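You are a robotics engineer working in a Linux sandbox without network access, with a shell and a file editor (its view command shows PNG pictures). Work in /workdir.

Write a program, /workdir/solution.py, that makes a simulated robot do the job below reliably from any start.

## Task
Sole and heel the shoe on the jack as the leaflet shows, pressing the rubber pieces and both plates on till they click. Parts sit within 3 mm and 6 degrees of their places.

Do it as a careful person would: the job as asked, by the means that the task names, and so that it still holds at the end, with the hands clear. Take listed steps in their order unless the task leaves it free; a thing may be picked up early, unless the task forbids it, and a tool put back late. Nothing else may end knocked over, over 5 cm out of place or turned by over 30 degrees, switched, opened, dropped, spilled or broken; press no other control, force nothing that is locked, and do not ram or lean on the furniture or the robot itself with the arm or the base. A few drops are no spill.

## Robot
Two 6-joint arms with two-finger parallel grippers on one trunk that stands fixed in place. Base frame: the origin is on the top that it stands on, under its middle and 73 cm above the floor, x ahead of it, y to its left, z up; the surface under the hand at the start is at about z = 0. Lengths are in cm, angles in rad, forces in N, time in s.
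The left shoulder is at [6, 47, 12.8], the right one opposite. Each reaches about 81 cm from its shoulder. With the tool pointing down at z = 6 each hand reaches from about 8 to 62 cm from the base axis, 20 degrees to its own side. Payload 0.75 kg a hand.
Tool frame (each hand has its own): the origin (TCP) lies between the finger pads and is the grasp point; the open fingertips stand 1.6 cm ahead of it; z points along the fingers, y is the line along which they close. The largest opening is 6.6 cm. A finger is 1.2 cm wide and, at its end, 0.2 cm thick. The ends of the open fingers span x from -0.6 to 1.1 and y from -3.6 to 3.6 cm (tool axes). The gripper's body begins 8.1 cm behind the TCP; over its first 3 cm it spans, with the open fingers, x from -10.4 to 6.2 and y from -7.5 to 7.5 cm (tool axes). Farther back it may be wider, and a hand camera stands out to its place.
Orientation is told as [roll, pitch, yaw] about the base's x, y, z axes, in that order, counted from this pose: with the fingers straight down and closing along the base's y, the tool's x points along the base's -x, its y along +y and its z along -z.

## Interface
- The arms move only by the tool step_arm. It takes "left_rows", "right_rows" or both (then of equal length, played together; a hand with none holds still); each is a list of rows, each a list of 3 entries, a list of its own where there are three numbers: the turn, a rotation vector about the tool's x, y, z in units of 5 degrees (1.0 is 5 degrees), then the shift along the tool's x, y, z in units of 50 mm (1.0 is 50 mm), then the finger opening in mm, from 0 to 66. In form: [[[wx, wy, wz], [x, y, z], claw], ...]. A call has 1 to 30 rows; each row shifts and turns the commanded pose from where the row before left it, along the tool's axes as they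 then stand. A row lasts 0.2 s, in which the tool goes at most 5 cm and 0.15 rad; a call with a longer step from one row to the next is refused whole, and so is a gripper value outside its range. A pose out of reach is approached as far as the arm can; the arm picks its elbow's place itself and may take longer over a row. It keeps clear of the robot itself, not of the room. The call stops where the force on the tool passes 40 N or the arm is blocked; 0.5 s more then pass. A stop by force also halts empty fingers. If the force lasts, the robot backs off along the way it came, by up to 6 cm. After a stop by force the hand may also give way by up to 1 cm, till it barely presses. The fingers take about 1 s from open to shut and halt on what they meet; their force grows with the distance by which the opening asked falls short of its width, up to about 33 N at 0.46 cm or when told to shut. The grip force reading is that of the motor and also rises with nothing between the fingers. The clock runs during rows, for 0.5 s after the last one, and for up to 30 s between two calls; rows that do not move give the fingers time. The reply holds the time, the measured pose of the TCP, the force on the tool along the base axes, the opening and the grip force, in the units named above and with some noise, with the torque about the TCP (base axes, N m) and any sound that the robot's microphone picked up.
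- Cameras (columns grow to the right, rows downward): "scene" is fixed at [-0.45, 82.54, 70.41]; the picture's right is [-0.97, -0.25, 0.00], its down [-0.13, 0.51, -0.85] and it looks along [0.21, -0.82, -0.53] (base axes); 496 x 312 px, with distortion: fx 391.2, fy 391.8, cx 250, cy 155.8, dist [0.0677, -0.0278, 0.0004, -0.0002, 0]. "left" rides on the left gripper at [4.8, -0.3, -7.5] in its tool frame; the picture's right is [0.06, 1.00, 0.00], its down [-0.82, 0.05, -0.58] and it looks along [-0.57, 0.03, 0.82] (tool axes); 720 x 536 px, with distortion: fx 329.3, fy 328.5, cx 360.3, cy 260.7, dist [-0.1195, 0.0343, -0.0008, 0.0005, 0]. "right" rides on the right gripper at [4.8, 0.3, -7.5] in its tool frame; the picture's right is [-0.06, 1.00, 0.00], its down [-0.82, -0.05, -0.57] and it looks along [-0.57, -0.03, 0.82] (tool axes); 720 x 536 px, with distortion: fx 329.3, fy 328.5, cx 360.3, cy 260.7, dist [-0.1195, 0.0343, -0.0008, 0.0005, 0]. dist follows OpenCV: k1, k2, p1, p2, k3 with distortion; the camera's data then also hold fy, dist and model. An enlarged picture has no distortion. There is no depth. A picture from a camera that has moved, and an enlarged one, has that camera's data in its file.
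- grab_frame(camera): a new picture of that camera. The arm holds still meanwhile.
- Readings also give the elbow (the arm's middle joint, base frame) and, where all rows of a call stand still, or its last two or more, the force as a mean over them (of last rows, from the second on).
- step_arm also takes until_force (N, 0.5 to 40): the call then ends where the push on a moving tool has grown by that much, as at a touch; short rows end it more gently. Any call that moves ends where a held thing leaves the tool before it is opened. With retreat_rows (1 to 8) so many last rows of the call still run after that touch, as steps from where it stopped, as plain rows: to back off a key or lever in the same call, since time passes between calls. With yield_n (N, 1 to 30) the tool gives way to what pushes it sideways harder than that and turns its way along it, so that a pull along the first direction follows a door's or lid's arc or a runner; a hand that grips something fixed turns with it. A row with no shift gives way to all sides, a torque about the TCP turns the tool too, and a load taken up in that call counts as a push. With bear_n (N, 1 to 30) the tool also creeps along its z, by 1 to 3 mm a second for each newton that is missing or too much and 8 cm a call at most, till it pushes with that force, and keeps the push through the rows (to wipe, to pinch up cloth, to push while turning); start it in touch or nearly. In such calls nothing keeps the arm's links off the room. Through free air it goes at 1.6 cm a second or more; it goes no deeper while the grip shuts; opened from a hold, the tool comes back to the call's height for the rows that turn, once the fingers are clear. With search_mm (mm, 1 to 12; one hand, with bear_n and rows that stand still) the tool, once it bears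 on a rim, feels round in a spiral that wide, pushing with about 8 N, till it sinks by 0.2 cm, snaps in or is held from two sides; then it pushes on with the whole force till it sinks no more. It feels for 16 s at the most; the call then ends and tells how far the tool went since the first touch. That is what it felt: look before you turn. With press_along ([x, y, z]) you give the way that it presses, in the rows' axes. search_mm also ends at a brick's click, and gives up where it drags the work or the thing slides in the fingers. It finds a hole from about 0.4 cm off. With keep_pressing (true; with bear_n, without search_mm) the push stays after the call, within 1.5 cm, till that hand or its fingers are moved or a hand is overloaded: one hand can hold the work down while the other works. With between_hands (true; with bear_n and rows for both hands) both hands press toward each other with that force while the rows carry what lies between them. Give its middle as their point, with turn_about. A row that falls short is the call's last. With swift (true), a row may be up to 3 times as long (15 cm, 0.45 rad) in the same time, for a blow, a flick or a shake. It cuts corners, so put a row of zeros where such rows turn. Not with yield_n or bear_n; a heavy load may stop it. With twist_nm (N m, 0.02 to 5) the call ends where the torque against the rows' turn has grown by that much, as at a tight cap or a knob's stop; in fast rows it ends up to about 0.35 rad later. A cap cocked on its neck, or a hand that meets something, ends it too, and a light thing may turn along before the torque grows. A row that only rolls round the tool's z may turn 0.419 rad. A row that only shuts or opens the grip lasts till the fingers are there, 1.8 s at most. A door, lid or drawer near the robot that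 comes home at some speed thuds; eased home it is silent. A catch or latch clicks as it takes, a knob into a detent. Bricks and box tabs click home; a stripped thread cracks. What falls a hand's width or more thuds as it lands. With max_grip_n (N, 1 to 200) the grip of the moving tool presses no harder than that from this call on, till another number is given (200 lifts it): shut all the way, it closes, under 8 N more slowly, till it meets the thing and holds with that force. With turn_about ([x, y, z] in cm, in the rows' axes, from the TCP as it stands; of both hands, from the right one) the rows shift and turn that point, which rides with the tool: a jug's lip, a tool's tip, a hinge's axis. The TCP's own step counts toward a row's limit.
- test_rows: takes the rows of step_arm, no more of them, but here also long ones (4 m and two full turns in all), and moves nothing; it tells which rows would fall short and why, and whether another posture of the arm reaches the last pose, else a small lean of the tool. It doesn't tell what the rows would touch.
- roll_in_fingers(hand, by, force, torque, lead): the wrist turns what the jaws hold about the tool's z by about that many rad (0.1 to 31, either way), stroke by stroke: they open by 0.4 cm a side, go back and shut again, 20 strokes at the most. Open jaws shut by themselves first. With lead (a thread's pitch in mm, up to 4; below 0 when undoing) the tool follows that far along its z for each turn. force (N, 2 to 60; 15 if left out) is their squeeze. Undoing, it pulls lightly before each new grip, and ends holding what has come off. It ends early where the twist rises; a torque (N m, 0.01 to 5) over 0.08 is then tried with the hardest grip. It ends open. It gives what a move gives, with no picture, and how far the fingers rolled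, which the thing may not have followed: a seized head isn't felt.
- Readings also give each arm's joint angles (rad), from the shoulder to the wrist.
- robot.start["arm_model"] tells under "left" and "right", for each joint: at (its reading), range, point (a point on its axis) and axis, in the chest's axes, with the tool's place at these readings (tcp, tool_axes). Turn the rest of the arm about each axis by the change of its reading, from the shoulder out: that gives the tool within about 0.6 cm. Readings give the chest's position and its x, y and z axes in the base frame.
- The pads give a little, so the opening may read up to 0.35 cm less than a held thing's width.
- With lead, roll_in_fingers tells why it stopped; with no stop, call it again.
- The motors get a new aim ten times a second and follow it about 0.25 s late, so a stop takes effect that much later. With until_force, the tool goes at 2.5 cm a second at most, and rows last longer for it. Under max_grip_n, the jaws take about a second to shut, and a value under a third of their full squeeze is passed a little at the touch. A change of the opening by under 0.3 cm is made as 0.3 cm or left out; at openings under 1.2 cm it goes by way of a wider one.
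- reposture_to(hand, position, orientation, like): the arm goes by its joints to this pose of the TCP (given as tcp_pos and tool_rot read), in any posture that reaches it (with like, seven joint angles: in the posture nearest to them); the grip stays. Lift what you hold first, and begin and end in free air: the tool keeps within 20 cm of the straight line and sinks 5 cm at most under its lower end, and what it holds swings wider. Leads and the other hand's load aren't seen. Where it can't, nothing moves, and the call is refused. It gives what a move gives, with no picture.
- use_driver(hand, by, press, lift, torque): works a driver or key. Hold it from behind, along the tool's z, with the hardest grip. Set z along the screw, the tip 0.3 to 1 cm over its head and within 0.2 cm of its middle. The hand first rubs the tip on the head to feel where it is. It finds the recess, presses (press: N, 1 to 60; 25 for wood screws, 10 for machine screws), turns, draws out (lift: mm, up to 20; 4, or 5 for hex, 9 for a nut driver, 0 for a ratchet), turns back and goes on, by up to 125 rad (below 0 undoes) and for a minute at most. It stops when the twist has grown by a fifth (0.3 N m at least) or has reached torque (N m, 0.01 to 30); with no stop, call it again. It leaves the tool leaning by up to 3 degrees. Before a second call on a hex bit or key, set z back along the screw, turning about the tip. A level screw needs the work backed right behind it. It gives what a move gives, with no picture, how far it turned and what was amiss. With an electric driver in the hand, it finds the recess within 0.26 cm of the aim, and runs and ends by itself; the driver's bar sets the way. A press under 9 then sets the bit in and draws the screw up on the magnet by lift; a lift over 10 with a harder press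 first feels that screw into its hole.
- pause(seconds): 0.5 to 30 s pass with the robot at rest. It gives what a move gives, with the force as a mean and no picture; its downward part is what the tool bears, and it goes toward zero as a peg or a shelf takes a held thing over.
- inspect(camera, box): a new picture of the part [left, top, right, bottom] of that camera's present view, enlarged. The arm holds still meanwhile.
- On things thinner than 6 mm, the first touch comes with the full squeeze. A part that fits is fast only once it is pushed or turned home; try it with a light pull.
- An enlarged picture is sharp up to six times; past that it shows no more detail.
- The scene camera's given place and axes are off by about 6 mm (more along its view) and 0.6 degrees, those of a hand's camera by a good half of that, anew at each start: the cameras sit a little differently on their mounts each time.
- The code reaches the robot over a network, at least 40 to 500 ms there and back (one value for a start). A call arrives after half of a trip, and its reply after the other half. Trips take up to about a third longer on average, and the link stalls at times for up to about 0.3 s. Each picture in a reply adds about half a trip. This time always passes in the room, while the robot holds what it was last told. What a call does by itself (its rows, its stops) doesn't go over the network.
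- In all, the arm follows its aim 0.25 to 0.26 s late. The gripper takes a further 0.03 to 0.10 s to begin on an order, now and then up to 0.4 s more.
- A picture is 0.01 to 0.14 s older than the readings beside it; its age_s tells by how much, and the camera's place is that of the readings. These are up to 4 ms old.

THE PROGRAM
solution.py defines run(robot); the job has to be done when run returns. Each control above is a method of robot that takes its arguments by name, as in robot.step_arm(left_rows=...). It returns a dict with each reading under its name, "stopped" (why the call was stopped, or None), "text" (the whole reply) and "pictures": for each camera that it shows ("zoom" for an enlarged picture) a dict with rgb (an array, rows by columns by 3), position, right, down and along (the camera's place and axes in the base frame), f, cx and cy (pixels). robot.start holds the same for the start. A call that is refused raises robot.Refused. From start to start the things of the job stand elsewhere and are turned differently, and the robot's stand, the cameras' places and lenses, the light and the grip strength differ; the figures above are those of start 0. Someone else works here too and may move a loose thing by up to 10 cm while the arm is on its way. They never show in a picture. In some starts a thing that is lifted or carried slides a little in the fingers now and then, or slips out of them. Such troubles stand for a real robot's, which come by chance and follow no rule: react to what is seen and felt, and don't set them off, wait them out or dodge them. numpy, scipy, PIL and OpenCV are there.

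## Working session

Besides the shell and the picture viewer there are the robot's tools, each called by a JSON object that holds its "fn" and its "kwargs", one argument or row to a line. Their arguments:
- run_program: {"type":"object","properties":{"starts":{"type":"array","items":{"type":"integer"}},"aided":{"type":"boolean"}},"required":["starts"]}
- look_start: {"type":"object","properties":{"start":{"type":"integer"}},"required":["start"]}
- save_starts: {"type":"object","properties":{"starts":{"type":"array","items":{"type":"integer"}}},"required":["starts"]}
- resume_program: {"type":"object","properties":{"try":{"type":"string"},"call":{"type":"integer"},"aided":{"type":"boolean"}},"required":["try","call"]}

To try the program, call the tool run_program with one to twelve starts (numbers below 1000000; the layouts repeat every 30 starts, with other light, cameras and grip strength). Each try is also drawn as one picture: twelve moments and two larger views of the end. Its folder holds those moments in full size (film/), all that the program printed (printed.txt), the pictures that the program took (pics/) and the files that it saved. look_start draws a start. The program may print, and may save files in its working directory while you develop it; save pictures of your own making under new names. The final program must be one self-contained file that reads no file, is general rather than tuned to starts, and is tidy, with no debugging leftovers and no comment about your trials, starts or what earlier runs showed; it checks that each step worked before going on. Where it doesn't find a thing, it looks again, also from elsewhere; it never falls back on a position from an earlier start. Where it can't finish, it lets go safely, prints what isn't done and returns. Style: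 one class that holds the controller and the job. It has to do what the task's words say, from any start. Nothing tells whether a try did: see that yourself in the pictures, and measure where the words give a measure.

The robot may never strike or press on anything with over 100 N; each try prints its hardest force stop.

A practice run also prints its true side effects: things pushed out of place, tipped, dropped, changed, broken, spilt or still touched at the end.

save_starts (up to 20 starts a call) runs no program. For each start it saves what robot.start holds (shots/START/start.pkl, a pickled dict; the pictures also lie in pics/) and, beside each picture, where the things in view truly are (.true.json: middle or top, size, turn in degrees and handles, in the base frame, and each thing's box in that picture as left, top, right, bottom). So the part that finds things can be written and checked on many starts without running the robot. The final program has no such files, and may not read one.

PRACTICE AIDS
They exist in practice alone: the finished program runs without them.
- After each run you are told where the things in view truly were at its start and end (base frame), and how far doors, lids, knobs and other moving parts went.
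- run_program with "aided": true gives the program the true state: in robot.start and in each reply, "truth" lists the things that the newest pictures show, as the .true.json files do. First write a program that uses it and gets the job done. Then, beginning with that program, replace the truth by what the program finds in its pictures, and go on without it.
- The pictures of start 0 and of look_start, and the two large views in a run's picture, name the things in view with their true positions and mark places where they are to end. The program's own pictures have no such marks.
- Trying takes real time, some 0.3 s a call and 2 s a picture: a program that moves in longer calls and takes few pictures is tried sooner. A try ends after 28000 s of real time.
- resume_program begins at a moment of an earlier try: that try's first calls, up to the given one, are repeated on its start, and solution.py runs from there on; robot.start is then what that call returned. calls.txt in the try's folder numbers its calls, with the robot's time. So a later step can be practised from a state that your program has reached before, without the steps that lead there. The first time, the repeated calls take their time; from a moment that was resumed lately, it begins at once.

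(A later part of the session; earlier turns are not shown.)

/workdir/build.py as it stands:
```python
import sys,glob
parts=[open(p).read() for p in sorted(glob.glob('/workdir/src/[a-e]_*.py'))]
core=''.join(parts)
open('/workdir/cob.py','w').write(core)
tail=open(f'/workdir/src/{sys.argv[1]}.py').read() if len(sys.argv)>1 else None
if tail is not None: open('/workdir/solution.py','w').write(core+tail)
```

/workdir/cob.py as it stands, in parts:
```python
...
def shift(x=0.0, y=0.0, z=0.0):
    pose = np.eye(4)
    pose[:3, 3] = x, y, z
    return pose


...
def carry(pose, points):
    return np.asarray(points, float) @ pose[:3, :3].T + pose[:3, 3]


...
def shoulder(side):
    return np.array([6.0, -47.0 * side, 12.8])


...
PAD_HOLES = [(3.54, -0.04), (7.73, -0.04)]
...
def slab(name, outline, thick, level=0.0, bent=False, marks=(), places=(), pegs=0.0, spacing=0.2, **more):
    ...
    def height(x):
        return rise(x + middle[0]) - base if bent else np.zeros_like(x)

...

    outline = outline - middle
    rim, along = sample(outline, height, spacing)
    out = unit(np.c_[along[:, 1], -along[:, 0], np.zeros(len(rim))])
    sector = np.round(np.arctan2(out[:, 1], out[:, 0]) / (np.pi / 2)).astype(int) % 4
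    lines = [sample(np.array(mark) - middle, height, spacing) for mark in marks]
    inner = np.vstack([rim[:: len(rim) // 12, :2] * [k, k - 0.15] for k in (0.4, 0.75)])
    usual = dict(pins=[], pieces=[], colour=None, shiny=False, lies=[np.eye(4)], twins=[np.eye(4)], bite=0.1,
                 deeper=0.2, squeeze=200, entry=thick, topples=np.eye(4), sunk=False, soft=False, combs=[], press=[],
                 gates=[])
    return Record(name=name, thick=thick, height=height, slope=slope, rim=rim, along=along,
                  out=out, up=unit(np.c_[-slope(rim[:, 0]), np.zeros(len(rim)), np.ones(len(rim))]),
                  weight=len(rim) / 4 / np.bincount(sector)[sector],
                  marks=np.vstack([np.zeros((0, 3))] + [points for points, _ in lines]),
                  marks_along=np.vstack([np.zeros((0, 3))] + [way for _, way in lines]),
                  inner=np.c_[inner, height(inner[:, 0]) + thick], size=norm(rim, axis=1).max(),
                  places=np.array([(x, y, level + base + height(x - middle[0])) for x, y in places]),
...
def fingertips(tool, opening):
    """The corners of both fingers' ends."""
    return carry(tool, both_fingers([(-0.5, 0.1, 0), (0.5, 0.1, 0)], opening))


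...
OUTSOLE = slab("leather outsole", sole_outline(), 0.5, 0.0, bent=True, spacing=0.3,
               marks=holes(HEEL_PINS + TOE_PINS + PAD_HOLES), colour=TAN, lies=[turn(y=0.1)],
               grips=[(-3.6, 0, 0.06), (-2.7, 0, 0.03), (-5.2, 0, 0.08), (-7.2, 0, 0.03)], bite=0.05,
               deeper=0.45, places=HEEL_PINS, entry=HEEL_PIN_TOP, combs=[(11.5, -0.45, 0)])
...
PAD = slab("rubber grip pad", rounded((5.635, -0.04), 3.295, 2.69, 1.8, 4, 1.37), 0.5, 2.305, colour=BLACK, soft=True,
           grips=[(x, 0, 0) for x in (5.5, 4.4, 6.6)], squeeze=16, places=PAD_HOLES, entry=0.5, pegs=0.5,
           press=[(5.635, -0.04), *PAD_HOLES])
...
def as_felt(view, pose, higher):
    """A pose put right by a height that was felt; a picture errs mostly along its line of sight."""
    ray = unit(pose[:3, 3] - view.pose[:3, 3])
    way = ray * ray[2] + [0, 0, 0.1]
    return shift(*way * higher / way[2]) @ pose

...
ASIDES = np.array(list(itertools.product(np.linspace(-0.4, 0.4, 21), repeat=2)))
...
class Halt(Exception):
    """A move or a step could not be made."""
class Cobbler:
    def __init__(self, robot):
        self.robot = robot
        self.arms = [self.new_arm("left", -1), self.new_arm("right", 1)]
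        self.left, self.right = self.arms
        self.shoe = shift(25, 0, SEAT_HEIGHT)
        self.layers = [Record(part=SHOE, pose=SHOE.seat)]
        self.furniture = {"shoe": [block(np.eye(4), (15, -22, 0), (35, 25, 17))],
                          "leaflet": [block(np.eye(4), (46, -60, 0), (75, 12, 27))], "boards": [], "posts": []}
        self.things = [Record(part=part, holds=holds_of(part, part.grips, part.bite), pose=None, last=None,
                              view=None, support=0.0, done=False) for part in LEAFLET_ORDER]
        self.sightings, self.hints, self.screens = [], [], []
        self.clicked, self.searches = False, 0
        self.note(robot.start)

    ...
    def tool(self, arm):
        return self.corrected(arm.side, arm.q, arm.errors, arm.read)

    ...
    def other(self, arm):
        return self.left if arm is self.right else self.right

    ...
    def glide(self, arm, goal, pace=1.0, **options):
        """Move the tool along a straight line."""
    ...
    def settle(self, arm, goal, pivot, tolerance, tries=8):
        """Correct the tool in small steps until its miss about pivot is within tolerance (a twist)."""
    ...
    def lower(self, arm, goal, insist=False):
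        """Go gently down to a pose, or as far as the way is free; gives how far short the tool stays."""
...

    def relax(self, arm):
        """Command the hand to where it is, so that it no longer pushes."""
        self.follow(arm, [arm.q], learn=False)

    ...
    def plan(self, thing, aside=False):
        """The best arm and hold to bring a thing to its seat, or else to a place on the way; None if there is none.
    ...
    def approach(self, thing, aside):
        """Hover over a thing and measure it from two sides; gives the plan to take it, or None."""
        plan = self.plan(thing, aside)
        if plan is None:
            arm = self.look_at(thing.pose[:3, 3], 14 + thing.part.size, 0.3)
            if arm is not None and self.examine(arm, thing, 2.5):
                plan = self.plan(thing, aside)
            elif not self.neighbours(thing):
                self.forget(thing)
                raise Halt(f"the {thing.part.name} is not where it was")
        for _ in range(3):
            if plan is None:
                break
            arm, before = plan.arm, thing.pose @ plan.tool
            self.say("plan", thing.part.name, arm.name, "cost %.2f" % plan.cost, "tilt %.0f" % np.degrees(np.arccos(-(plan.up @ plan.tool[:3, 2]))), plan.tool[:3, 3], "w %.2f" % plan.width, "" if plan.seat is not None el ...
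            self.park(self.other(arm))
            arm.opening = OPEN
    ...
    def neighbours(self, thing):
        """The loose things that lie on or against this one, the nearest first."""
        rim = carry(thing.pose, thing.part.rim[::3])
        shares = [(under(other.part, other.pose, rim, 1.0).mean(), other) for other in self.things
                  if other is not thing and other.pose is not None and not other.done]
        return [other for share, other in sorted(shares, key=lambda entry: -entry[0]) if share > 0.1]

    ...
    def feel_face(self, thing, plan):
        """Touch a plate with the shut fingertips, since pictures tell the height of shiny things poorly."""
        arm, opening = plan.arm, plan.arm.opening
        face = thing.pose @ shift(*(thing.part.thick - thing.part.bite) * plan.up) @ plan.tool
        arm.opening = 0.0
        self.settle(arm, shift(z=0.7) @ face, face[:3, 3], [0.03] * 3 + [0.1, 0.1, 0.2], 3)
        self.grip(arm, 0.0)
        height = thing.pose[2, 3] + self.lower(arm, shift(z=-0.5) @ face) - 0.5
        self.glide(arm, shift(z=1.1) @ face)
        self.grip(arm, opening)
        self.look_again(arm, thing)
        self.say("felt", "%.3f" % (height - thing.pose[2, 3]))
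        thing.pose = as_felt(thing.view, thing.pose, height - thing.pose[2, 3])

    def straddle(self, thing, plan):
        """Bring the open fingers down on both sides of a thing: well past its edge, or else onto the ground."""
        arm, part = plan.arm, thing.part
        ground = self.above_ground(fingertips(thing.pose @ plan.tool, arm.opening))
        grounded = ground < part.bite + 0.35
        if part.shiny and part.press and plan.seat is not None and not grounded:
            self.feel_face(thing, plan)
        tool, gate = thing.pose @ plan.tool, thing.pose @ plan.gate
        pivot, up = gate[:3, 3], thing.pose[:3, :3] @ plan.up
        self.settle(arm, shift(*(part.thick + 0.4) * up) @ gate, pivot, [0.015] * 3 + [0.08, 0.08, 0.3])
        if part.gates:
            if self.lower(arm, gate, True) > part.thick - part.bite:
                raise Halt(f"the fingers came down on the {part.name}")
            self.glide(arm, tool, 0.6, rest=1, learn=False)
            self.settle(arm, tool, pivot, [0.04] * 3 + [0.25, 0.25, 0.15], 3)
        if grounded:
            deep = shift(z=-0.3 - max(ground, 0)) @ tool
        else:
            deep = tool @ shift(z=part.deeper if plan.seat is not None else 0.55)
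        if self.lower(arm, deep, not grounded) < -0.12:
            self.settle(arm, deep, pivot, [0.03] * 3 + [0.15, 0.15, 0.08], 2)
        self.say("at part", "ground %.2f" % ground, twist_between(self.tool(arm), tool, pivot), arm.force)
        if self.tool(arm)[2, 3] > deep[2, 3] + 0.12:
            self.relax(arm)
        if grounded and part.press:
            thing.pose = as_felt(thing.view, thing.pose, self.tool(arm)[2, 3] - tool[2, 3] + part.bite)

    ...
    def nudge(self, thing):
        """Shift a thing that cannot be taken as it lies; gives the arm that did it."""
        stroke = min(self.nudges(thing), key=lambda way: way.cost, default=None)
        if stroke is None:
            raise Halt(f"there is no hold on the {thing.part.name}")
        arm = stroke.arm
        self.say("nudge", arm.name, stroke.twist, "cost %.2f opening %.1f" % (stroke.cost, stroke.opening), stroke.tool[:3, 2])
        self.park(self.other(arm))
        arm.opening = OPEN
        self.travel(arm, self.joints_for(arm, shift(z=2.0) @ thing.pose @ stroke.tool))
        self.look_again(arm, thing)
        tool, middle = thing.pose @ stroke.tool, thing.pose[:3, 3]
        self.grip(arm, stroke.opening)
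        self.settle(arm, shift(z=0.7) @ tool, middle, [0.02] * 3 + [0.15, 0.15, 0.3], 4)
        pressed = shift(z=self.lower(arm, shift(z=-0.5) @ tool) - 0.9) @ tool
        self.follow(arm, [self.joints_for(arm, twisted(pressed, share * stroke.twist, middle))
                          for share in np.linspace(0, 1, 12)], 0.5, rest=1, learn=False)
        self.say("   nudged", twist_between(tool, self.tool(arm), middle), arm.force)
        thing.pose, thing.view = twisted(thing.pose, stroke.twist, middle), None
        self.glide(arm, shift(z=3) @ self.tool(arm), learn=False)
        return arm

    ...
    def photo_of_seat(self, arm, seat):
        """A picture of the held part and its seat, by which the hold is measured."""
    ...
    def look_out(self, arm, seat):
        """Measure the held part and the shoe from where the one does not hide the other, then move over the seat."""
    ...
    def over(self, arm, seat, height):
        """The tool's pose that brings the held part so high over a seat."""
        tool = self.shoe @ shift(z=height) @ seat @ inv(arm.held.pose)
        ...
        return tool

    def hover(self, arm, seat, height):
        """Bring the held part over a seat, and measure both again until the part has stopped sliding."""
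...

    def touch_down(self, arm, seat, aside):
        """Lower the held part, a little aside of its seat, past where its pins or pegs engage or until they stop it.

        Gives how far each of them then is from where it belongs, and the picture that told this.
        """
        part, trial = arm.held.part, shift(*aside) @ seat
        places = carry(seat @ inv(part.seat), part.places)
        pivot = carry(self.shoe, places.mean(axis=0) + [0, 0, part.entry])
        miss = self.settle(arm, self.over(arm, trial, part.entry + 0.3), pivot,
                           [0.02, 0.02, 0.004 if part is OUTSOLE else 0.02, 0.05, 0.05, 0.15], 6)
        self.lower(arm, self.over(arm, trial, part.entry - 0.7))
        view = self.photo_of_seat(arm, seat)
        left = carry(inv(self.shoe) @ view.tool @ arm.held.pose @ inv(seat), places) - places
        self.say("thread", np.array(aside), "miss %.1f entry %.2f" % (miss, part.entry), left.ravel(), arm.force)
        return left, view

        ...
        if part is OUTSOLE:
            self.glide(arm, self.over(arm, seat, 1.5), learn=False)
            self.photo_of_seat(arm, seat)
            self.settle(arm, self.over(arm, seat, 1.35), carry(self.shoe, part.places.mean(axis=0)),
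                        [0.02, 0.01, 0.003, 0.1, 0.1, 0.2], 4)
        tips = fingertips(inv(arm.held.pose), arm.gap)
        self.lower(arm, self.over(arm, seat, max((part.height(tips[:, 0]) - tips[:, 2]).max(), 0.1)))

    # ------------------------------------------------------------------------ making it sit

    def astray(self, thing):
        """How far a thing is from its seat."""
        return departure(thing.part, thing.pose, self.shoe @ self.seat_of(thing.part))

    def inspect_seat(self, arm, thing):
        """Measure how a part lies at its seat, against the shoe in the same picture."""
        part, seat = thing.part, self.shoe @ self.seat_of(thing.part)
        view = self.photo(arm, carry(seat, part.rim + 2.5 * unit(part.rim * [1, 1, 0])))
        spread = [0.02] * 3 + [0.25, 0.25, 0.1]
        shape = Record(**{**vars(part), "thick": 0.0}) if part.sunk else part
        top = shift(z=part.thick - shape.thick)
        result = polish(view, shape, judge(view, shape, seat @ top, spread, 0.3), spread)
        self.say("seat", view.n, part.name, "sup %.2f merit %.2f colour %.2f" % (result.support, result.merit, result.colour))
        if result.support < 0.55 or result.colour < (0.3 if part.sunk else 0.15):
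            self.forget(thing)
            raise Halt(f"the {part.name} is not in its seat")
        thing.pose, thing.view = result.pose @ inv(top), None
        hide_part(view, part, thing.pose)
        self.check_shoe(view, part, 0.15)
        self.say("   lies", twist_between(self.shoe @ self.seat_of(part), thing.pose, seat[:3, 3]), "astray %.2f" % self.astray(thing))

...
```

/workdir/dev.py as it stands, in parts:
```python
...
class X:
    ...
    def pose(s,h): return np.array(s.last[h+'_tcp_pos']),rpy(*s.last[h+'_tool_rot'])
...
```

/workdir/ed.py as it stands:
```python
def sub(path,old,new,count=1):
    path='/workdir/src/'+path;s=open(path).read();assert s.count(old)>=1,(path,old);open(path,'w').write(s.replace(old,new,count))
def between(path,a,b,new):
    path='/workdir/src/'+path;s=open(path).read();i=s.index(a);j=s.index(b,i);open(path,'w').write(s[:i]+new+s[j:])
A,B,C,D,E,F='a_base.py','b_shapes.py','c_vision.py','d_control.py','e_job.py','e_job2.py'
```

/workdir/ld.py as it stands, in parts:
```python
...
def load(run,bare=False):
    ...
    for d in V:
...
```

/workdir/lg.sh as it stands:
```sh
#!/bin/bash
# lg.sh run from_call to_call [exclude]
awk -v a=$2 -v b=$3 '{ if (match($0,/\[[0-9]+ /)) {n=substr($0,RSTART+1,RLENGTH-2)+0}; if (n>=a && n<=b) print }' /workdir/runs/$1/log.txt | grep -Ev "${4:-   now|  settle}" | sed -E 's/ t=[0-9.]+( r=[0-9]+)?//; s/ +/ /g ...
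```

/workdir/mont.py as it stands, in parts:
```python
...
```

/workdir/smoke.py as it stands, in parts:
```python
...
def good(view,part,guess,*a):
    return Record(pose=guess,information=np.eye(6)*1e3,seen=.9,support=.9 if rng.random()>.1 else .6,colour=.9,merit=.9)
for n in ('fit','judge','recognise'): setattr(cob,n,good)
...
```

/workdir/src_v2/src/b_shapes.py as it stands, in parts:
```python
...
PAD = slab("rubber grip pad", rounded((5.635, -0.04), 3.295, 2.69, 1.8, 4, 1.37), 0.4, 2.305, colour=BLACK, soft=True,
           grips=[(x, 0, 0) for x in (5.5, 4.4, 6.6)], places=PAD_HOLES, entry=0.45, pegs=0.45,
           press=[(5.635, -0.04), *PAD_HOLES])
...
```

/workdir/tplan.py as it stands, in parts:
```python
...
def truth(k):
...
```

View /workdir/v/a.png

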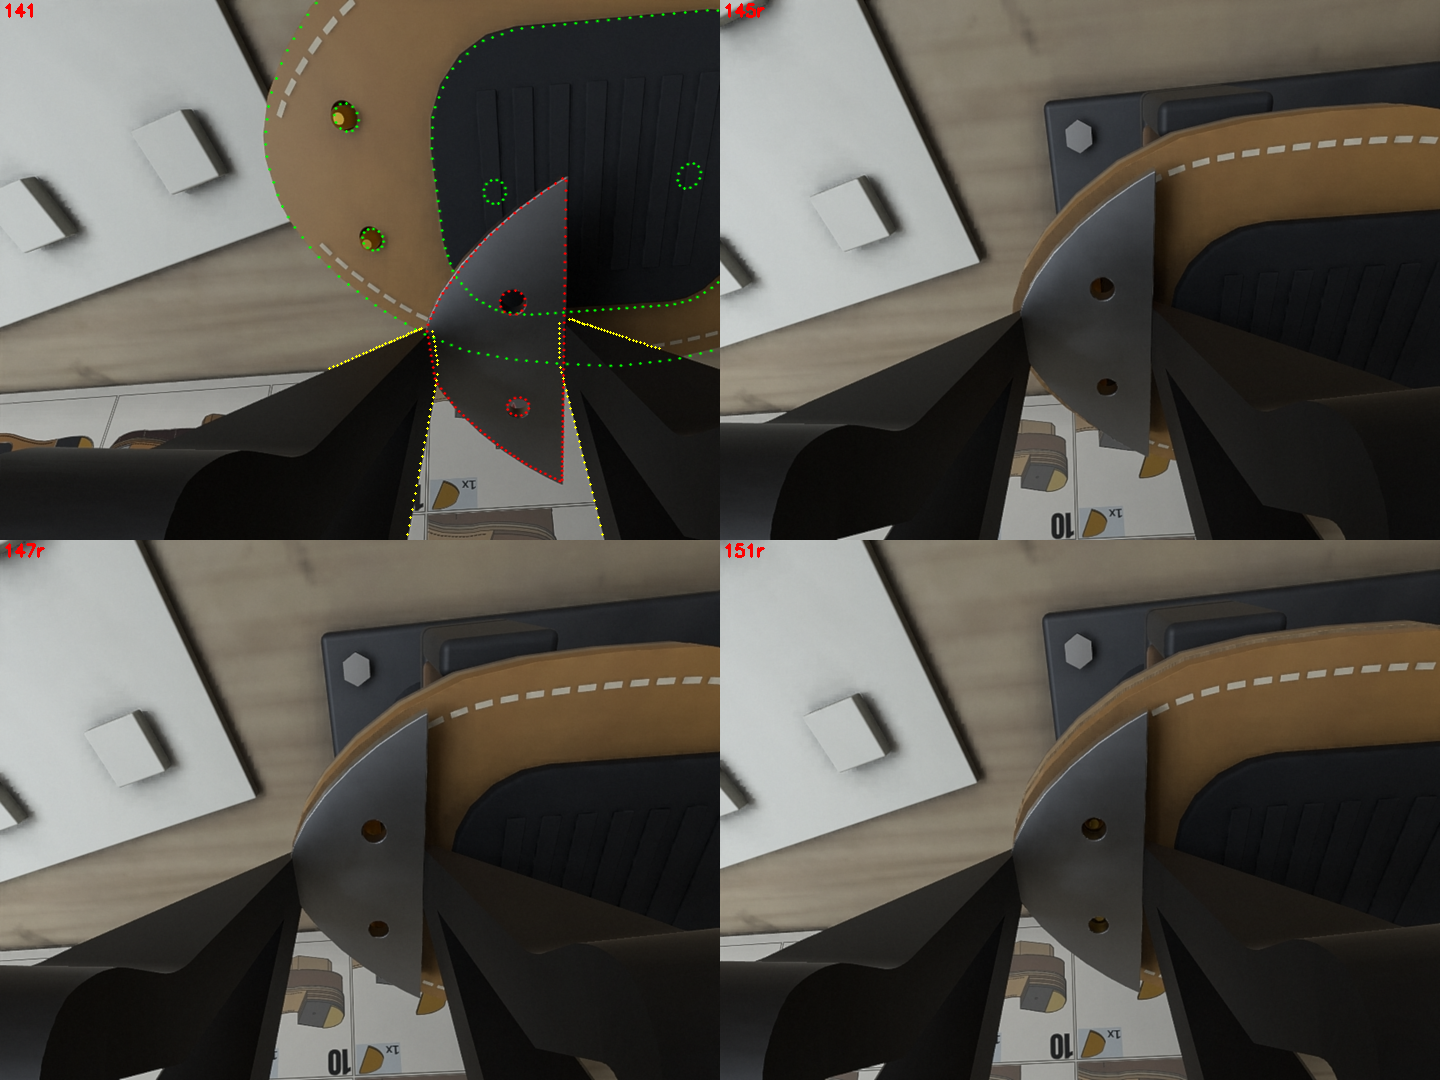

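```bash
cd /workdir && for r in 53 44; do ./lg.sh 034_start$r 370 1100 "   now|  settle|route|stops so" | grep -E "felt|at part|gripped|CHECK|thread \[[ ]*\.5 +\. +\]" | cut -c1-130; done; python - <<'EOF'
from ld import *
V,st=load('034_start53')
for v in V:
    if v.held and 'toe' in v.held[0] and v.n%3==0:
        h=inv(v.held[1]);print(v.n,v.call,'tips in part frame',h[:3,3].round(2),end=' | ')
EOF
```

```text
[376] CHECKPOINT 376 brass heel plate
[387] felt -.042
[390] at part ground 1.00 [ .006 -.004 -.003 -.08 .088 .183] [-1.1 -.7 5.6]
[391] gripped 2.57 2.629 [-. -.001 .01 .018 .051 .019] [-.2 -1.2 5.1]
[405] thread [.5 . ] miss 2.9 entry .40 [.377 .058 .362 .392 .058 .348] [ 5.4 19.6 7.8]
[429] CHECKPOINT 429 rubber grip pad
[438] at part ground 1.15 [-.001 -.003 -.007 -.005 .223 .144] [ 2.7 -1.4 4.3]
[439] gripped 4.76 5.38 [-.004 .002 .008 .108 -.097 .175] [-4.7 1.8 3. ]
[453] thread [.5 . ] miss .3 entry .50 [.633 .049 .413 .633 .049 .477] [ 5.2 -9.2 9.7]
[555] at part ground 1.25 [-.006 -.004 -.003 .041 -.008 .245] [-.1 .4 3.2]
[556] gripped 4.57 5.38 [ .004 .002 .005 .029 .053 -.002] [ 1.4 -1.4 3.8]
[567] thread [.5 . ] miss .7 entry .50 [.537 .016 .439 .536 .016 .516] [ 7.8 -13.6 6. ]
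[595] CHECKPOINT 595 steel toe plate
[613] felt -.054
[617] at part ground 1.00 [ .001 .002 -.001 -.03 -.106 .144] [1.4 .8 4.8]
[618] gripped 2.64 2.715 [ . . .004 .021 -. .03 ] [-1.9 1. 7.1]
[632] thread [.5 . ] miss .4 entry .42 [.534 .082 .276 .533 .082 .257] [ 2.2 1.5 17.5]
[736] felt -.065
[738] at part ground 1.00 [ .001 -.005 .001 .081 -.048 .221] [-.4 -.2 5.5]
[739] gripped 2.64 2.715 [-. . -. .01 -.001 .03 ] [-.3 .7 7.7]
[750] thread [.5 . ] miss .8 entry .42 [ .414 -.071 .31 .444 -.07 .308] [-.4 -.5 16.4]
[858] felt -.036
[860] at part ground .99 [ .002 -.001 .002 .145 -.007 .217] [-1.9 -.2 4.2]
[861] gripped 2.64 2.715 [ . -.002 . .021 .012 .038] [-2.9 -.6 5.7]
[876] thread [.5 . ] miss 3.5 entry .42 [ .455 -.029 .532 .47 -.027 .421] [5.8 7. 8.8]
[989] felt -.121
[992] at part ground 1.16 [-.001 -.002 .006 .003 .057 .206] [1.6 1.5 5.9]
[993] gripped 2.64 2.715 [-. -. -. .031 .018 .031] [2. 1.1 8.4]
[1007] thread [.5 . ] miss 2.3 entry .42 [ .378 -.049 .299 .391 -.049 .292] [-.1 1.5 17.6]
[1090] CHECKPOINT 1090 fail
[1098] CHECKPOINT 1098 end
[380] thread [.5 . ] miss .9 entry .50 [ .607 -.023 .282 .602 -.013 .083] [ 2. -4.9 7.7]
[437] CHECKPOINT 437 steel toe plate
[468] at part ground 1.14 [ .003 -.012 -. -.11 -.047 .519] [-5.4 -1.7 -.8]
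[469] gripped 6.03 6.132 [ .002 -. .006 -.04 .01 -.02 ] [-5. -2. .5]
[494] felt -.081
[497] at part ground 1.14 [-.002 -.002 -. .058 .13 .247] [.1 .8 5.5]
[498] gripped 2.64 2.715 [-. . -. .02 . .04] [1. .5 8.2]
[509] thread [.5 . ] miss .4 entry .42 [ .586 -.069 .364 .598 -.069 .365] [3.8 6.4 8.1]
[545] CHECKPOINT 545 end
141 621 tips in part frame [ 0.   -0.2  -0.04] | 144 635 tips in part frame [ 0.01 -0.12 -0.3 ] | 147 646 tips in part frame [ 0.01 -0.11 -0.31] | 150 656 tips in part frame [ 0.02 -0.1  -0.31] | 153 674 tips in part frame [ 0.03 -0.1  -0.31] | 156 684 tips in part frame [ 0.03 -0.11 -0.32] | 159 694 tips in part frame [ 0.03 -0.1  -0.32] | 162 703 tips in part frame [ 0.03 -0.09 -0.32] | 165 713 tips in part frame [ 0.03 -0.08 -0.33] | 171 743 tips in part frame [-0.   -0.33 -0.12] | 174 753 tips in part frame [ 0.04 -0.37 -0.36] | 177 762 tips in part frame [ 0.04 -0.37 -0.35] | 180 774 tips in part frame [ 0.05 -0.38 -0.35] | 183 787 tips in part frame [ 0.04 -0.37 -0.34] | 186 798 tips in part frame [ 0.05 -0.36 -0.32] | 189 812 tips in part frame [ 0.05 -0.36 -0.32] | 192 826 tips in part frame [ 0.05 -0.36 -0.32] | 195 834 tips in part frame [ 0.05 -0.35 -0.32] | 201 865 tips in part frame [-0.   -0.55 -0.06] | 204 879 tips in part frame [-0.02 -0.6  -0.19] | 207 892 tips in part frame [-0.02 -0.61 -0.19] | 210 904 tips in part frame [-0.02 -0.61 -0.18] | 213 919 tips in part frame [-0.02 -0.62 -0.18] | 216 928 tips in part frame [-0.03 -0.63 -0.22] | 219 939 tips in part frame [ 0.01 -0.64 -0.25] | 222 950 tips in part frame [ 0.   -0.65 -0.27] | 225 962 tips in part frame [ 0.02 -0.66 -0.28] | 234 1007 tips in part frame [ 0.   -0.25 -0.18] | 237 1018 tips in part frame [ 0.01 -0.19 -0.33] | 240 1027 tips in part frame [ 0.02 -0.19 -0.33] | 243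 1041 tips in part frame [ 0.02 -0.17 -0.34] | 246 1050 tips in part frame [ 0.03 -0.16 -0.36] | 249 1064 tips in part frame [ 0.03 -0.19 -0.33] | 252 1073 tips in part frame [ 0.03 -0.19 -0.33] | 255 1083 tips in part frame [ 0.03 -0.18 -0.34] | 
```

```bash
cd /workdir && python - <<'EOF'
import tplan
for t in tplan.truth(14):
    if any(k in t['name'] for k in ('toe','plate','pad','piece')): print({k:v for k,v in t.items() if k!='box'})
EOF
./lg.sh 034_start44 309 320 "   now|  settle|route|stops so" | cut -c1-150;  ./lg.sh 034_start44 349 392 "   now|  settle|route|stops so|lower" | cut -c1-150; ./lg.sh 034_start53 206 218 "   now|route" | cut -c1-250; grep -h "assign" runs/034_start*/log.txt | cut -c1-90 | grep toe
```

```text
{'name': 'rubber heel piece', 'centre': [20.9, -49.7, 2.1], 'size': [7.1, 6.2, 0.6], 'yaw': -84.0, 'tilt': 0, 'foot_top_z': [1.8, 2.4]}
{'name': 'brass heel plate', 'centre': [30.0, -46.0, 1.8], 'size': [2.7, 5.5, 0.8], 'yaw': -84.0, 'tilt': 0, 'foot_top_z': [1.4, 2.2]}
{'name': 'steel toe plate', 'centre': [30.7, -51.7, 2.0], 'size': [2.7, 6.8, 0.4], 'yaw': -84.0, 'tilt': 0, 'foot_top_z': [1.8, 2.2]}
{'name': 'rubber grip pad', 'centre': [34.1, 15.1, 1.8], 'size': [6.6, 5.4, 1.0], 'yaw': -79.0, 'tilt': 0, 'foot_top_z': [1.4, 2.3]}
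[309] seat 68 brown heel lift sup .90 merit .83 colour .75
[309] shoe 68 sup .89 seen .21 [-. . . -.047 -.008 .004]
[309] pins sup .00 seen .00 [ . -. -. -. -. -.]
[309] lies [ .001 -.004 -.007 .139 .111 -.214] astray .30
[309] CHECKPOINT 309 tan heel lift
[311] examine 69 tan heel lift merit .75 sup .76 seen 1.00 [ 19.94 -40.44 1.786] slant 3.2
[313] examine 70 steel toe plate merit .23 sup .30 seen 1.00 [ 15.325 -43.023 1.298] slant 13.5
[313] HALT there is no hold on the steel toe plate
[319] examine 71 tan heel lift merit .74 sup .76 seen 1.00 [ 19.932 -40.438 1.797] slant 3.4
[349] CHECKPOINT 349 rubber grip pad
[349] plan rubber grip pad left cost .80 tilt 34 [ .251 -. .382] w 5.38 
[352] examine 79 rubber grip pad merit .87 sup .89 seen .89 [34.045 15.368 1.566] slant .3
[354] examine 80 rubber grip pad merit .81 sup .84 seen .91 [34.049 15.289 1.529] slant 1.4
[356] examine 81 rubber grip pad merit .81 sup .81 seen 1.00 [34.067 15.265 1.619] slant .8
[366] at part ground .83 [-. -.003 .003 .04 .11 .169] [-2.2 .9 3.1]
[367] gripped 4.68 5.38 [ .001 .002 .001 -.031 -.019 .009] [-.5 .9 1. ]
[370] hold 82 sup .84 seen .80 [ .001 -.008 .002 . -.004 -.027] None
[370] shoe 82 sup .84 seen .70 [-.001 . -.004 .049 .196 -.131]
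[373] hold 83 sup .77 seen .80 [-.004 -.008 -.002 .012 -.001 -.006] None
[373] shoe 83 sup .79 seen .44 [-.002 -. . .007 -.021 .142]
[380] hold 84 sup .76 seen .80 [-. -.049 -.003 .027 -.001 .036] None
[380] thread [.5 . ] miss .9 entry .50 [ .607 -.023 .282 .602 -.013 .083] [ 2. -4.9 7.7]
[383] hold 85 sup .77 seen .80 [ .003 .004 .001 -.165 .014 .276] None
[383] shoe 85 sup .84 seen .47 [ .004 . -.001 -.02 .055 -.132]
[391] hold 86 sup .77 seen .80 [-.001 -.013 -. -.001 -.001 -.004] None
[391] thread [.448 .009] miss .6 entry .50 [.581 .074 .374 .581 .068 .366] [ 2.7 -3.9 9. ]
[206] seat 47 brown heel lift sup .89 merit .80 colour .70
[206] shoe 47 sup .94 seen .05 [ .001 .001 -.003 -.054 .009 -.049]
[206] lies [ .004 .003 .007 -.034 .029 -.095] astray .13
[206] CHECKPOINT 206 tan heel lift
[208] examine 48 tan heel lift merit .79 sup .81 seen 1.00 [ 19.501 -39.676 1.655] slant .5
[208] nudge right [. . 1.2 . . . ] cost 1.53 opening 4.3 [-. -.199 -.98 ]
[210] examine 49 tan heel lift merit .86 sup .88 seen 1.00 [ 19.472 -39.605 1.736] slant .3
[211] settle [ .005 .006 -.004 -.077 .035 -1.314] [-1. 1. 1. 1. -1. -1.]
[212] settle [-.003 .016 -.002 -.027 .018 -.416] [-1. 1. 1. 1. -1. -1.]
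[213] settle [-.007 .011 -.002 -.1 -.009 -.226] [-1. 1. 1. 1. -1. -1.]
 [214] step_arm ['stops so far: 1, the hardest at 40 N', 'stopped in row 7 (right hand): the force on the tool passed its limit at 40 N (the readings are from after the stop); the commanded pose is no
[214] lower [-.003 .011 . -.024 -.113 -.527] [-2. .2 7.6]
 [215] step_arm ["right hand out of reach, approached as far as the arm can: row 14 (row 14: the arm would meet the robot's body; short by .0 cm and .052 rad)", 'stops so far: 1, the hardest at 40 N']
[215] nudged [-.007 -.029 1.132 .678 .457 .059] [ 6.6 7.4 14.1]
 [216] step_arm ['stops so far: 1, the hardest at 40 N']
[216] plan tan heel lift right cost .29 tilt 14 [.874 .003 .219] w 6.13 
 [217] reposture_to ['stops so far: 1, the hardest at 40 N']
 [218] step_arm ['stops so far: 1, the hardest at 40 N']
[40 t=90 r=150] assign steel toe plate 0.44 [ 15.292 -43.136   1.156] 10
[483 t=873 r=1548] assign steel toe plate 0.80 [ 31.02  -51.682   1.472] 4
[44 t=89 r=152] assign steel toe plate 0.42 [ 14.818 -47.641   1.222] 2
[601 t=932 r=1893] assign steel toe plate 0.81 [ 31.434 -49.469   1.515] 1
```

```bash
cd /workdir && ./lg.sh 034_start53 440 537 "   now|  settle|route|stops so|lower" | grep -E "hold|shoe" | sed -E 's/seen //; s/\[\.[0-9 .]*\]$/G/' | cut -c1-90 | head -64; python sv.py 034_start44 7 8 83 86 2>&1 | tail -3; python - <<'EOF'
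from ld import *
V,st=load('034_start44')
print([(v.n,v.armname,v.pose[:3,3].round(0).tolist()) for v in V[:18]])
EOF
```

```text
[443] hold 97 sup .82 .80 [-.001 .018 -.001 .123 .005 -.055] None
[443] shoe 97 sup .83 .64 [-.001 . -.011 -.234 -.012 -.075]
[446] hold 98 sup .73 .79 [-.01 -.141 -.011 .159 -. -.054] None
[446] shoe 98 sup .80 .45 [ . . -. .006 .034 .013]
[448] hold 99 sup .75 .78 [-. .005 . -.012 . .012] None
[448] shoe 99 sup .87 .45 [-. . -. -.016 -.005 .013]
[453] hold 100 sup .80 .79 [ .001 -.007 .001 -.104 -.007 .017] None
[456] hold 101 sup .78 .77 [ .003 -.031 . .001 .001 .011] G
[456] shoe 101 sup .80 .45 [-.001 -. -. -.031 .031 .004]
[461] hold 102 sup .78 .77 [ .002 .001 .002 -.001 .001 .001] G
[464] hold 103 sup .77 .77 [ .002 -.001 . -.001 .002 .001] G
[464] shoe 103 sup .85 .47 [ .001 -. .002 .063 .033 -.006]
[469] hold 104 sup .78 .77 [ .001 .001 .001 -.001 .002 . ] G
[472] hold 105 sup .77 .77 [ .001 -. .001 -.001 .002 .001] G
[472] shoe 105 sup .86 .44 [-.001 . .001 .016 -.016 .007]
[477] hold 106 sup .79 .77 [ . .002 . -.002 . . ] G
[480] hold 107 sup .77 .77 [ . -.001 -. .002 . .001] G
[480] shoe 107 sup .85 .49 [ .001 . -.001 -.034 .055 -.007]
[483] hold 108 sup .79 .77 [ . .001 -. -.001 . .001] G
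[486] hold 109 sup .77 .77 [ . -. . . .001 . ] G
[486] shoe 109 sup .80 .44 [-.003 . . -.038 -.008 .015]
[494] hold 110 sup .79 .77 [-. .001 .001 -. -.003 .001] G
[497] hold 111 sup .79 .78 [-.002 .041 .003 -.048 -.002 .002] None
[497] shoe 111 sup .81 .80 [ .003 -.001 . .003 -.031 .057]
[500] hold 112 sup .79 .77 [-. -.027 -.002 .028 .001 .021] None
[500] shoe 112 sup .83 .47 [ . . -. .004 .002 -.059]
[503] hold 113 sup .81 .78 [-.001 -.001 .001 -.015 -.002 .006] None
[506] hold 114 sup .78 .77 [ .001 -.023 -.003 .005 .002 .008] G
[506] shoe 114 sup .85 .46 [ .001 -. . .023 .038 -.003]
[510] hold 115 sup .78 .77 [ .001 . . -. .003 .001] G
[513] hold 116 sup .75 .77 [ .002 -.001 .001 .001 . .001] G
[513] shoe 116 sup .81 .38 [-. -. .002 .034 -.037 .002]
[516] hold 117 sup .82 .77 [ . -.022 .004 -.043 -.004 .007] G
[519] hold 118 sup .81 .77 [ . -.001 .001 . -. .001] G
[519] shoe 118 sup .87 .46 [-.001 . . -.009 .015 .004]
[522] hold 119 sup .81 .77 [ . -. -.001 -.001 -.002 . ] G
[525] hold 120 sup .81 .77 [-.001 .004 . -.004 .003 .007] None
[525] shoe 120 sup .88 .49 [ . -. . .02 .002 -.023]
[529] hold 121 sup .81 .77 [-.001 .002 -. -.005 -.002 .003] None
[532] hold 122 sup .81 .77 [-.001 .002 -. .067 -.006 -.118] None
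[532] shoe 122 sup .86 .46 [-.001 . . -.003 .003 .034]
[537] hold 123 sup .81 .78 [ . .001 -. -. -. -.001] None
[(0, 'right', [17.0, -7.0, 43.0]), (1, 'right', [27.0, -0.0, 35.0]), (2, 'right', [26.0, -11.0, 35.0]), (3, 'right', [26.0, -17.0, 35.0]), (4, 'right', [28.0, -7.0, 36.0]), (5, 'left', [22.0, 6.0, 34.0]), (6, 'left', [26.0, -1.0, 35.0]), (7, 'left', [29.0, -7.0, 35.0]), (8, 'left', [27.0, 1.0, 35.0]), (9, 'right', [26.0, -48.0, 39.0]), (10, 'left', [19.0, 19.0, 35.0]), (11, 'left', [41.0, 15.0, 35.0]), (12, 'left', [41.0, 39.0, 35.0]), (13, 'left', [21.0, 44.0, 35.0]), (14, 'right', [25.0, -19.0, 35.0]), (15, 'right', [25.0, -41.0, 35.0]), (16, 'left', [46.0, 25.0, 15.0]), (17, 'left', [50.0, 24.0, 15.0])]
```

```bash
cd /workdir && ./lg.sh 034_start53 510 522 "   now|route|stops so|hold|shoe" | cut -c1-150; python sv.py 034_start44 15 14 83 86
```

```text
[510] thread [-.051 -.214] miss 1.0 entry .50 [-.051 -.21 .579 -.052 -.186 .617] [ 8. -13.7 5.7]
[513] settle [ .014 .006 -.002 -.134 .132 -.843] [-1. 1. -1. -1. 1. 1.]
[514] settle [-.006 -. .006 .05 .05 -.011] [ 1. 1. -1. -1. 1. 1.]
[515] lower [ .01 .004 .005 .074 .238 -.692] [ 6.2 -10.3 15.3]
[516] thread [ .035 -.155] miss 1.0 entry .50 [ .24 -.205 .488 .24 -.237 .439] [ 6.2 -10.3 15.3]
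[519] settle [-.004 .002 .003 .156 .021 -.231] [-1. -1. 1. 1. -1. -1.]
[520] settle [-.002 -.001 -.007 -.014 -.012 -.068] [-1. -1. 1. 1. -1. -1.]
[521] lower [ .02 .003 -.002 -.015 .063 -1.276] [ 3.1 -8.9 19.5]
[522] thread [-.045 -.104] miss .5 entry .50 [-.005 -.097 1.027 -.006 -.085 1.108] [ 3.1 -8.9 19.5]
```

View /workdir/v/a.png

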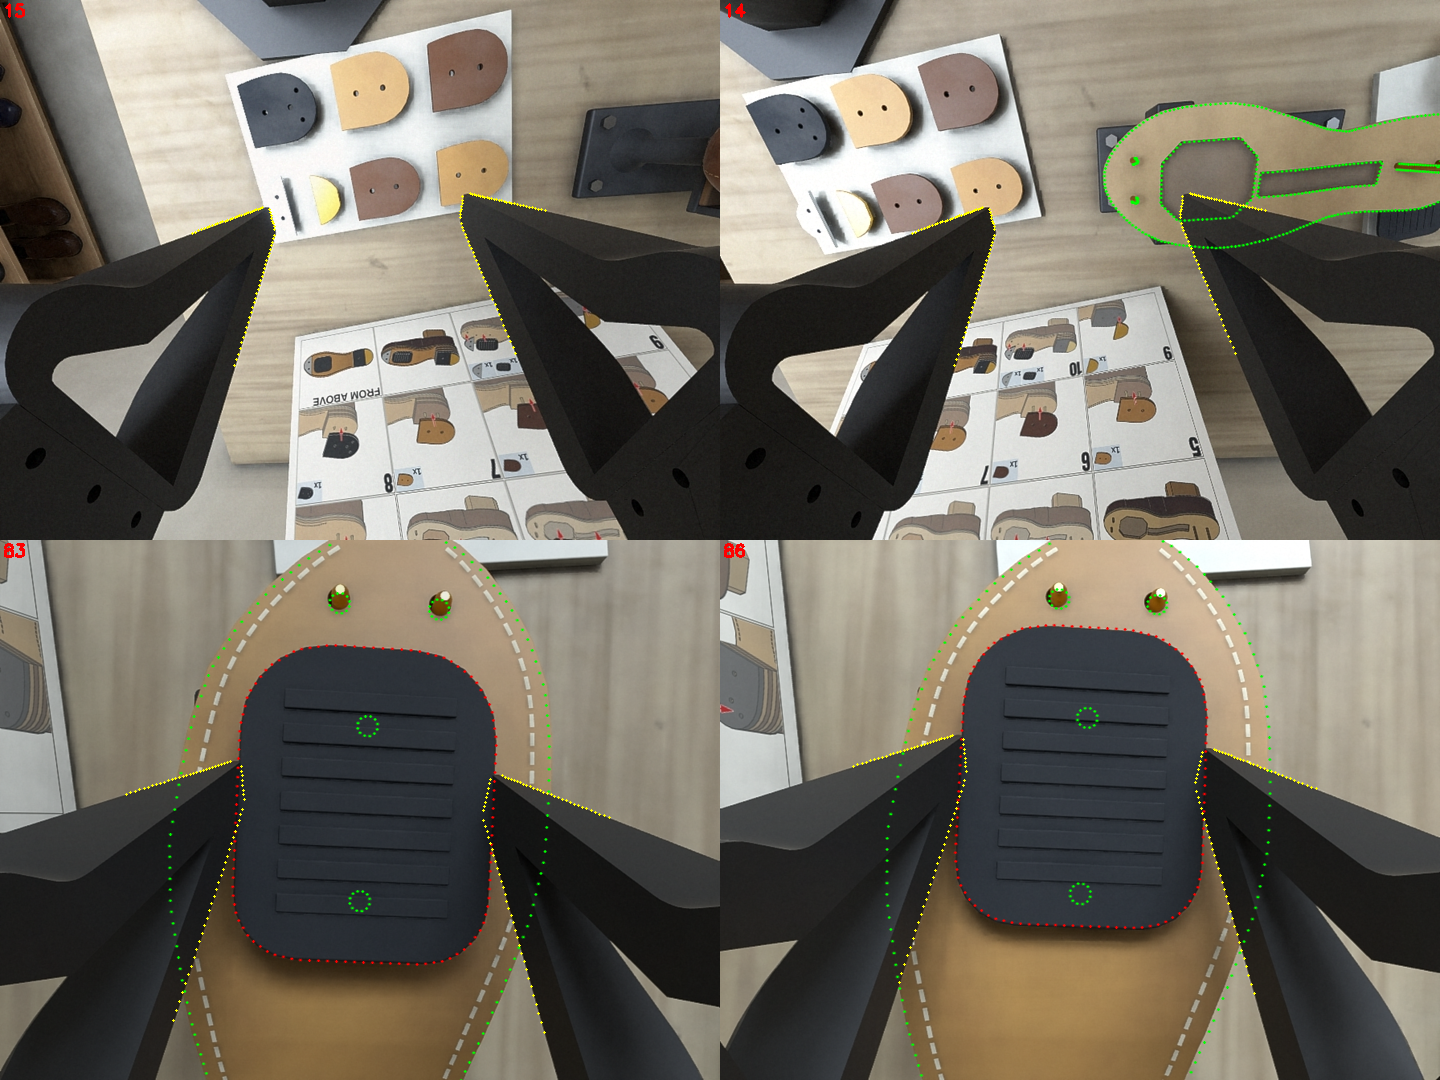

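```bash
cd /workdir && cat > /tmp/e4.py <<'EOF'
from ed import *
sub(B,"places=PAD_HOLES, entry=0.5, pegs=0.5,","places=PAD_HOLES, entry=0.45, pegs=0.45,")
sub(B,"deeper=0.2, squeeze=200","deeper=0.03, squeeze=200")
sub(B,"squeeze=16, places=PAD_HOLES, entry=0.45, pegs=0.45,\n           press","deeper=0.15, squeeze=16, places=PAD_HOLES,\n           entry=0.45, pegs=0.45, press")
sub(D,"view=None, support=0.0, done=False)","view=None, support=0.0, deeper=part.deeper, done=False)")
sub(D,'''    def relax(self, arm):''','''    def give(self, arm):
        """How far the command must lie under what the hand touches for it to press with 10 N."""
        return 0.1 + 0.4 * (norm((self.tool(arm)[:3, 3] - shoulder(arm.side))[:2]) / 50) ** 2

    def feel(self, arm, tool):
        """Lower the hand till it lightly touches what is at about this pose; gives how much higher that is."""
        depth = 0.2 + 0.6 * self.give(arm)
        return self.lower(arm, shift(z=-depth) @ tool) - depth

    def relax(self, arm):''')
sub(F,"height = thing.pose[2, 3] + self.lower(arm, shift(z=-0.5) @ face) - 0.5","height = thing.pose[2, 3] + self.feel(arm, face)")
sub(F,"pressed = shift(z=self.lower(arm, shift(z=-0.5) @ tool) - 0.9) @ tool","pressed = shift(z=self.feel(arm, tool) - 1.2 * self.give(arm)) @ tool")
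sub(F,"deep = shift(z=-0.3 - max(ground, 0)) @ tool","deep = shift(z=-0.15 - 0.4 * self.give(arm) - max(ground, 0)) @ tool")
sub(F,"shift(z=part.deeper if plan.seat","shift(z=thing.deeper if plan.seat")
sub(F,"            elif not self.neighbours(thing):\n","            elif aside or all(other.part is not OUTSOLE for other in self.neighbours(thing)):\n")
between(F,'    def touch_down(self','    # ------------------------------------------------------------------------ making it sit','''    def overhang(self, arm):
        """How far the fingertips reach under the held part."""
        tips = fingertips(inv(arm.held.pose), arm.gap)
        return (arm.held.part.height(tips[:, 0]) - tips[:, 2]).max()

    def touch_down(self, arm, seat, aside):
        """Lower the held part, a little aside of its seat, past where its pins or pegs engage or until they stop it.

        Gives how far each of them then is from where it belongs, and the picture that told this.
        """
        part, trial = arm.held.part, shift(*aside) @ seat
        places = carry(seat @ inv(part.seat), part.places)
        pivot = carry(self.shoe, places.mean(axis=0) + [0, 0, part.entry])
        above = self.over(arm, trial, part.entry + 1.3)
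        if norm((above - self.tool(arm))[:2, 3]) > 0.15:
            self.glide(arm, above, learn=False)
        self.hover(arm, trial, part.entry + 0.45)
        for _ in range(3):
            miss = self.settle(arm, self.over(arm, trial, part.entry + 0.3), pivot,
                               [0.02, 0.02, 0.004 if part is OUTSOLE else 0.02, 0.05, 0.05, 0.15], 6)
            if self.lower(arm, self.over(arm, trial, part.entry - 0.7)) < 0.95:
                break
        view = self.photo_of_seat(arm, seat)
        left = carry(inv(self.shoe) @ view.tool @ arm.held.pose @ inv(seat), places) - places
        self.say("thread", np.array(aside), "miss %.1f entry %.2f oh %.2f" % (miss, part.entry, self.overhang(arm)), left.ravel(), arm.force)
        return left, view

    def gauge(self, view, heights):
        """Put the hold and the shoe right by the heights at which the held part is stopped beside its place."""
        held = view.arm.held
        pose = view.tool @ held.pose
        half = as_felt(view, pose, (held.part.entry - heights.mean()) / 2) @ inv(pose)
        held.pose, self.shoe = inv(view.tool) @ half @ pose, inv(half) @ self.shoe
        held.gauge = heights - heights.mean() + held.part.entry

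    def thread(self, arm, seat):
        """Set the held part onto its pins, or its pegs into their holes, trying the likeliest place after each miss.

        A part that goes in only a little way is first stood beside them, to gauge the height at which it is stopped.
        """
        held, part = arm.held, arm.held.part
        odds, drift = (1 + np.square(ASIDES / 0.15).sum(axis=1)) ** -2, np.zeros(2)
        for attempt in range(12):
            if attempt == 6 and self.overhang(arm) > part.entry - 0.2:
                break
            if attempt % 6 == 0:
                held.gauge = None
                self.look_out(arm, seat)
            gauging = bool(part.press) and held.gauge is None
            aim = ASIDES[gaussian_filter(odds.reshape(21, 21), 1.5).argmax()] + [0.5 * gauging, 0]
            left, view = self.touch_down(arm, seat, aim - drift)
            place, heights = left[:, :2].mean(axis=0), left[:, 2]
            gain = (part.entry - 0.09 if held.gauge is None else held.gauge) - heights
            if part.press and self.clicked or not gauging and gain.mean() > 0.11 and gain.min() > 0.05:
                if not part.press:
                    self.slide_down(arm, shift(*place / 2) @ seat)
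                return self.relax(arm)
            drift += 0.5 * np.clip(place - aim, -0.2, 0.2)
            if gauging:
                self.gauge(view, heights)
            elif part.press and gain.mean() < -0.18:
                held.gauge = None
            else:
                odds *= 1 - 0.9 * np.exp(-(norm(ASIDES - place, axis=1) / 0.11) ** 4)
            self.glide(arm, shift(z=1.0) @ self.tool(arm), learn=False)
        held.thing.deeper = max(held.thing.deeper - max(self.overhang(arm) - part.entry + 0.3, 0), -0.12)
        raise Halt(f"the {part.name} did not go onto its pins")

    def slide_down(self, arm, seat):
        """Lower a part along its pins as far as the fingertips leave room; the outsole meets two more on the way."""
        if arm.held.part is OUTSOLE:
            self.glide(arm, self.over(arm, seat, 1.5), learn=False)
            self.photo_of_seat(arm, seat)
            self.settle(arm, self.over(arm, seat, 1.35), carry(self.shoe, OUTSOLE.places.mean(axis=0)),
                        [0.02, 0.01, 0.003, 0.1, 0.1, 0.2], 4)
        self.lower(arm, self.over(arm, seat, max(self.overhang(arm), 0.1)))

''')
sub(F,'''        thing.pose, thing.view = result.pose @ inv(top), None
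''','''        pose = result.pose @ inv(top)
        thing.pose, thing.view = as_felt(view, pose, max(seat[2, 3] - pose[2, 3], 0)), None
''')
EOF
PYTHONPATH=. python /tmp/e4.py && python build.py x_first && sed -i 's/if rng.random()>.1 else .6/if rng.random()>.1 or part is OUTSOLE else .6/' smoke.py && (timeout 280 python smoke.py 23 > /tmp/t1.txt 2>&1 & timeout 280 python smoke.py 4 > /tmp/t2.txt 2>&1; wait); cat /tmp/t1.txt /tmp/t2.txt | cut -c1-400
```

```text
23 ['right', 'left', 'left', 'left', 'left', 'left', 'left', 'left', 'left', 'left', 'left', 'left', 'left', 'left', 'left', 'left', 'left'] Traceback (most recent call last):
  File "/workdir/smoke.py", line 47, in <module>
    if t.pose is not None: c.fit_on(t)
                           ~~~~~~~~^^^
  File "/workdir/cob.py", line 2027, in fit_on
    raise Halt(trouble)
cob.Halt: the rubber grip pad could not be brought to its seat

4 ['the brown heel lift is not where it was', 'there is no hold on the brown heel lift', 'there is no hold on the brown heel lift', 'there is no hold on the brown heel lift', 'there is no hold on the brown heel lift', 'there is no hold on the brown heel lift', 'there is no hold on the brown heel lift', 'there is no hold on the brown heel lift', 'there is no hold on the brown heel lift', 'there is 
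  File "/workdir/smoke.py", line 47, in <module>
    if t.pose is not None: c.fit_on(t)
                           ~~~~~~~~^^^
  File "/workdir/cob.py", line 2027, in fit_on
    raise Halt(trouble)
cob.Halt: there is no hold on the brown heel lift
```

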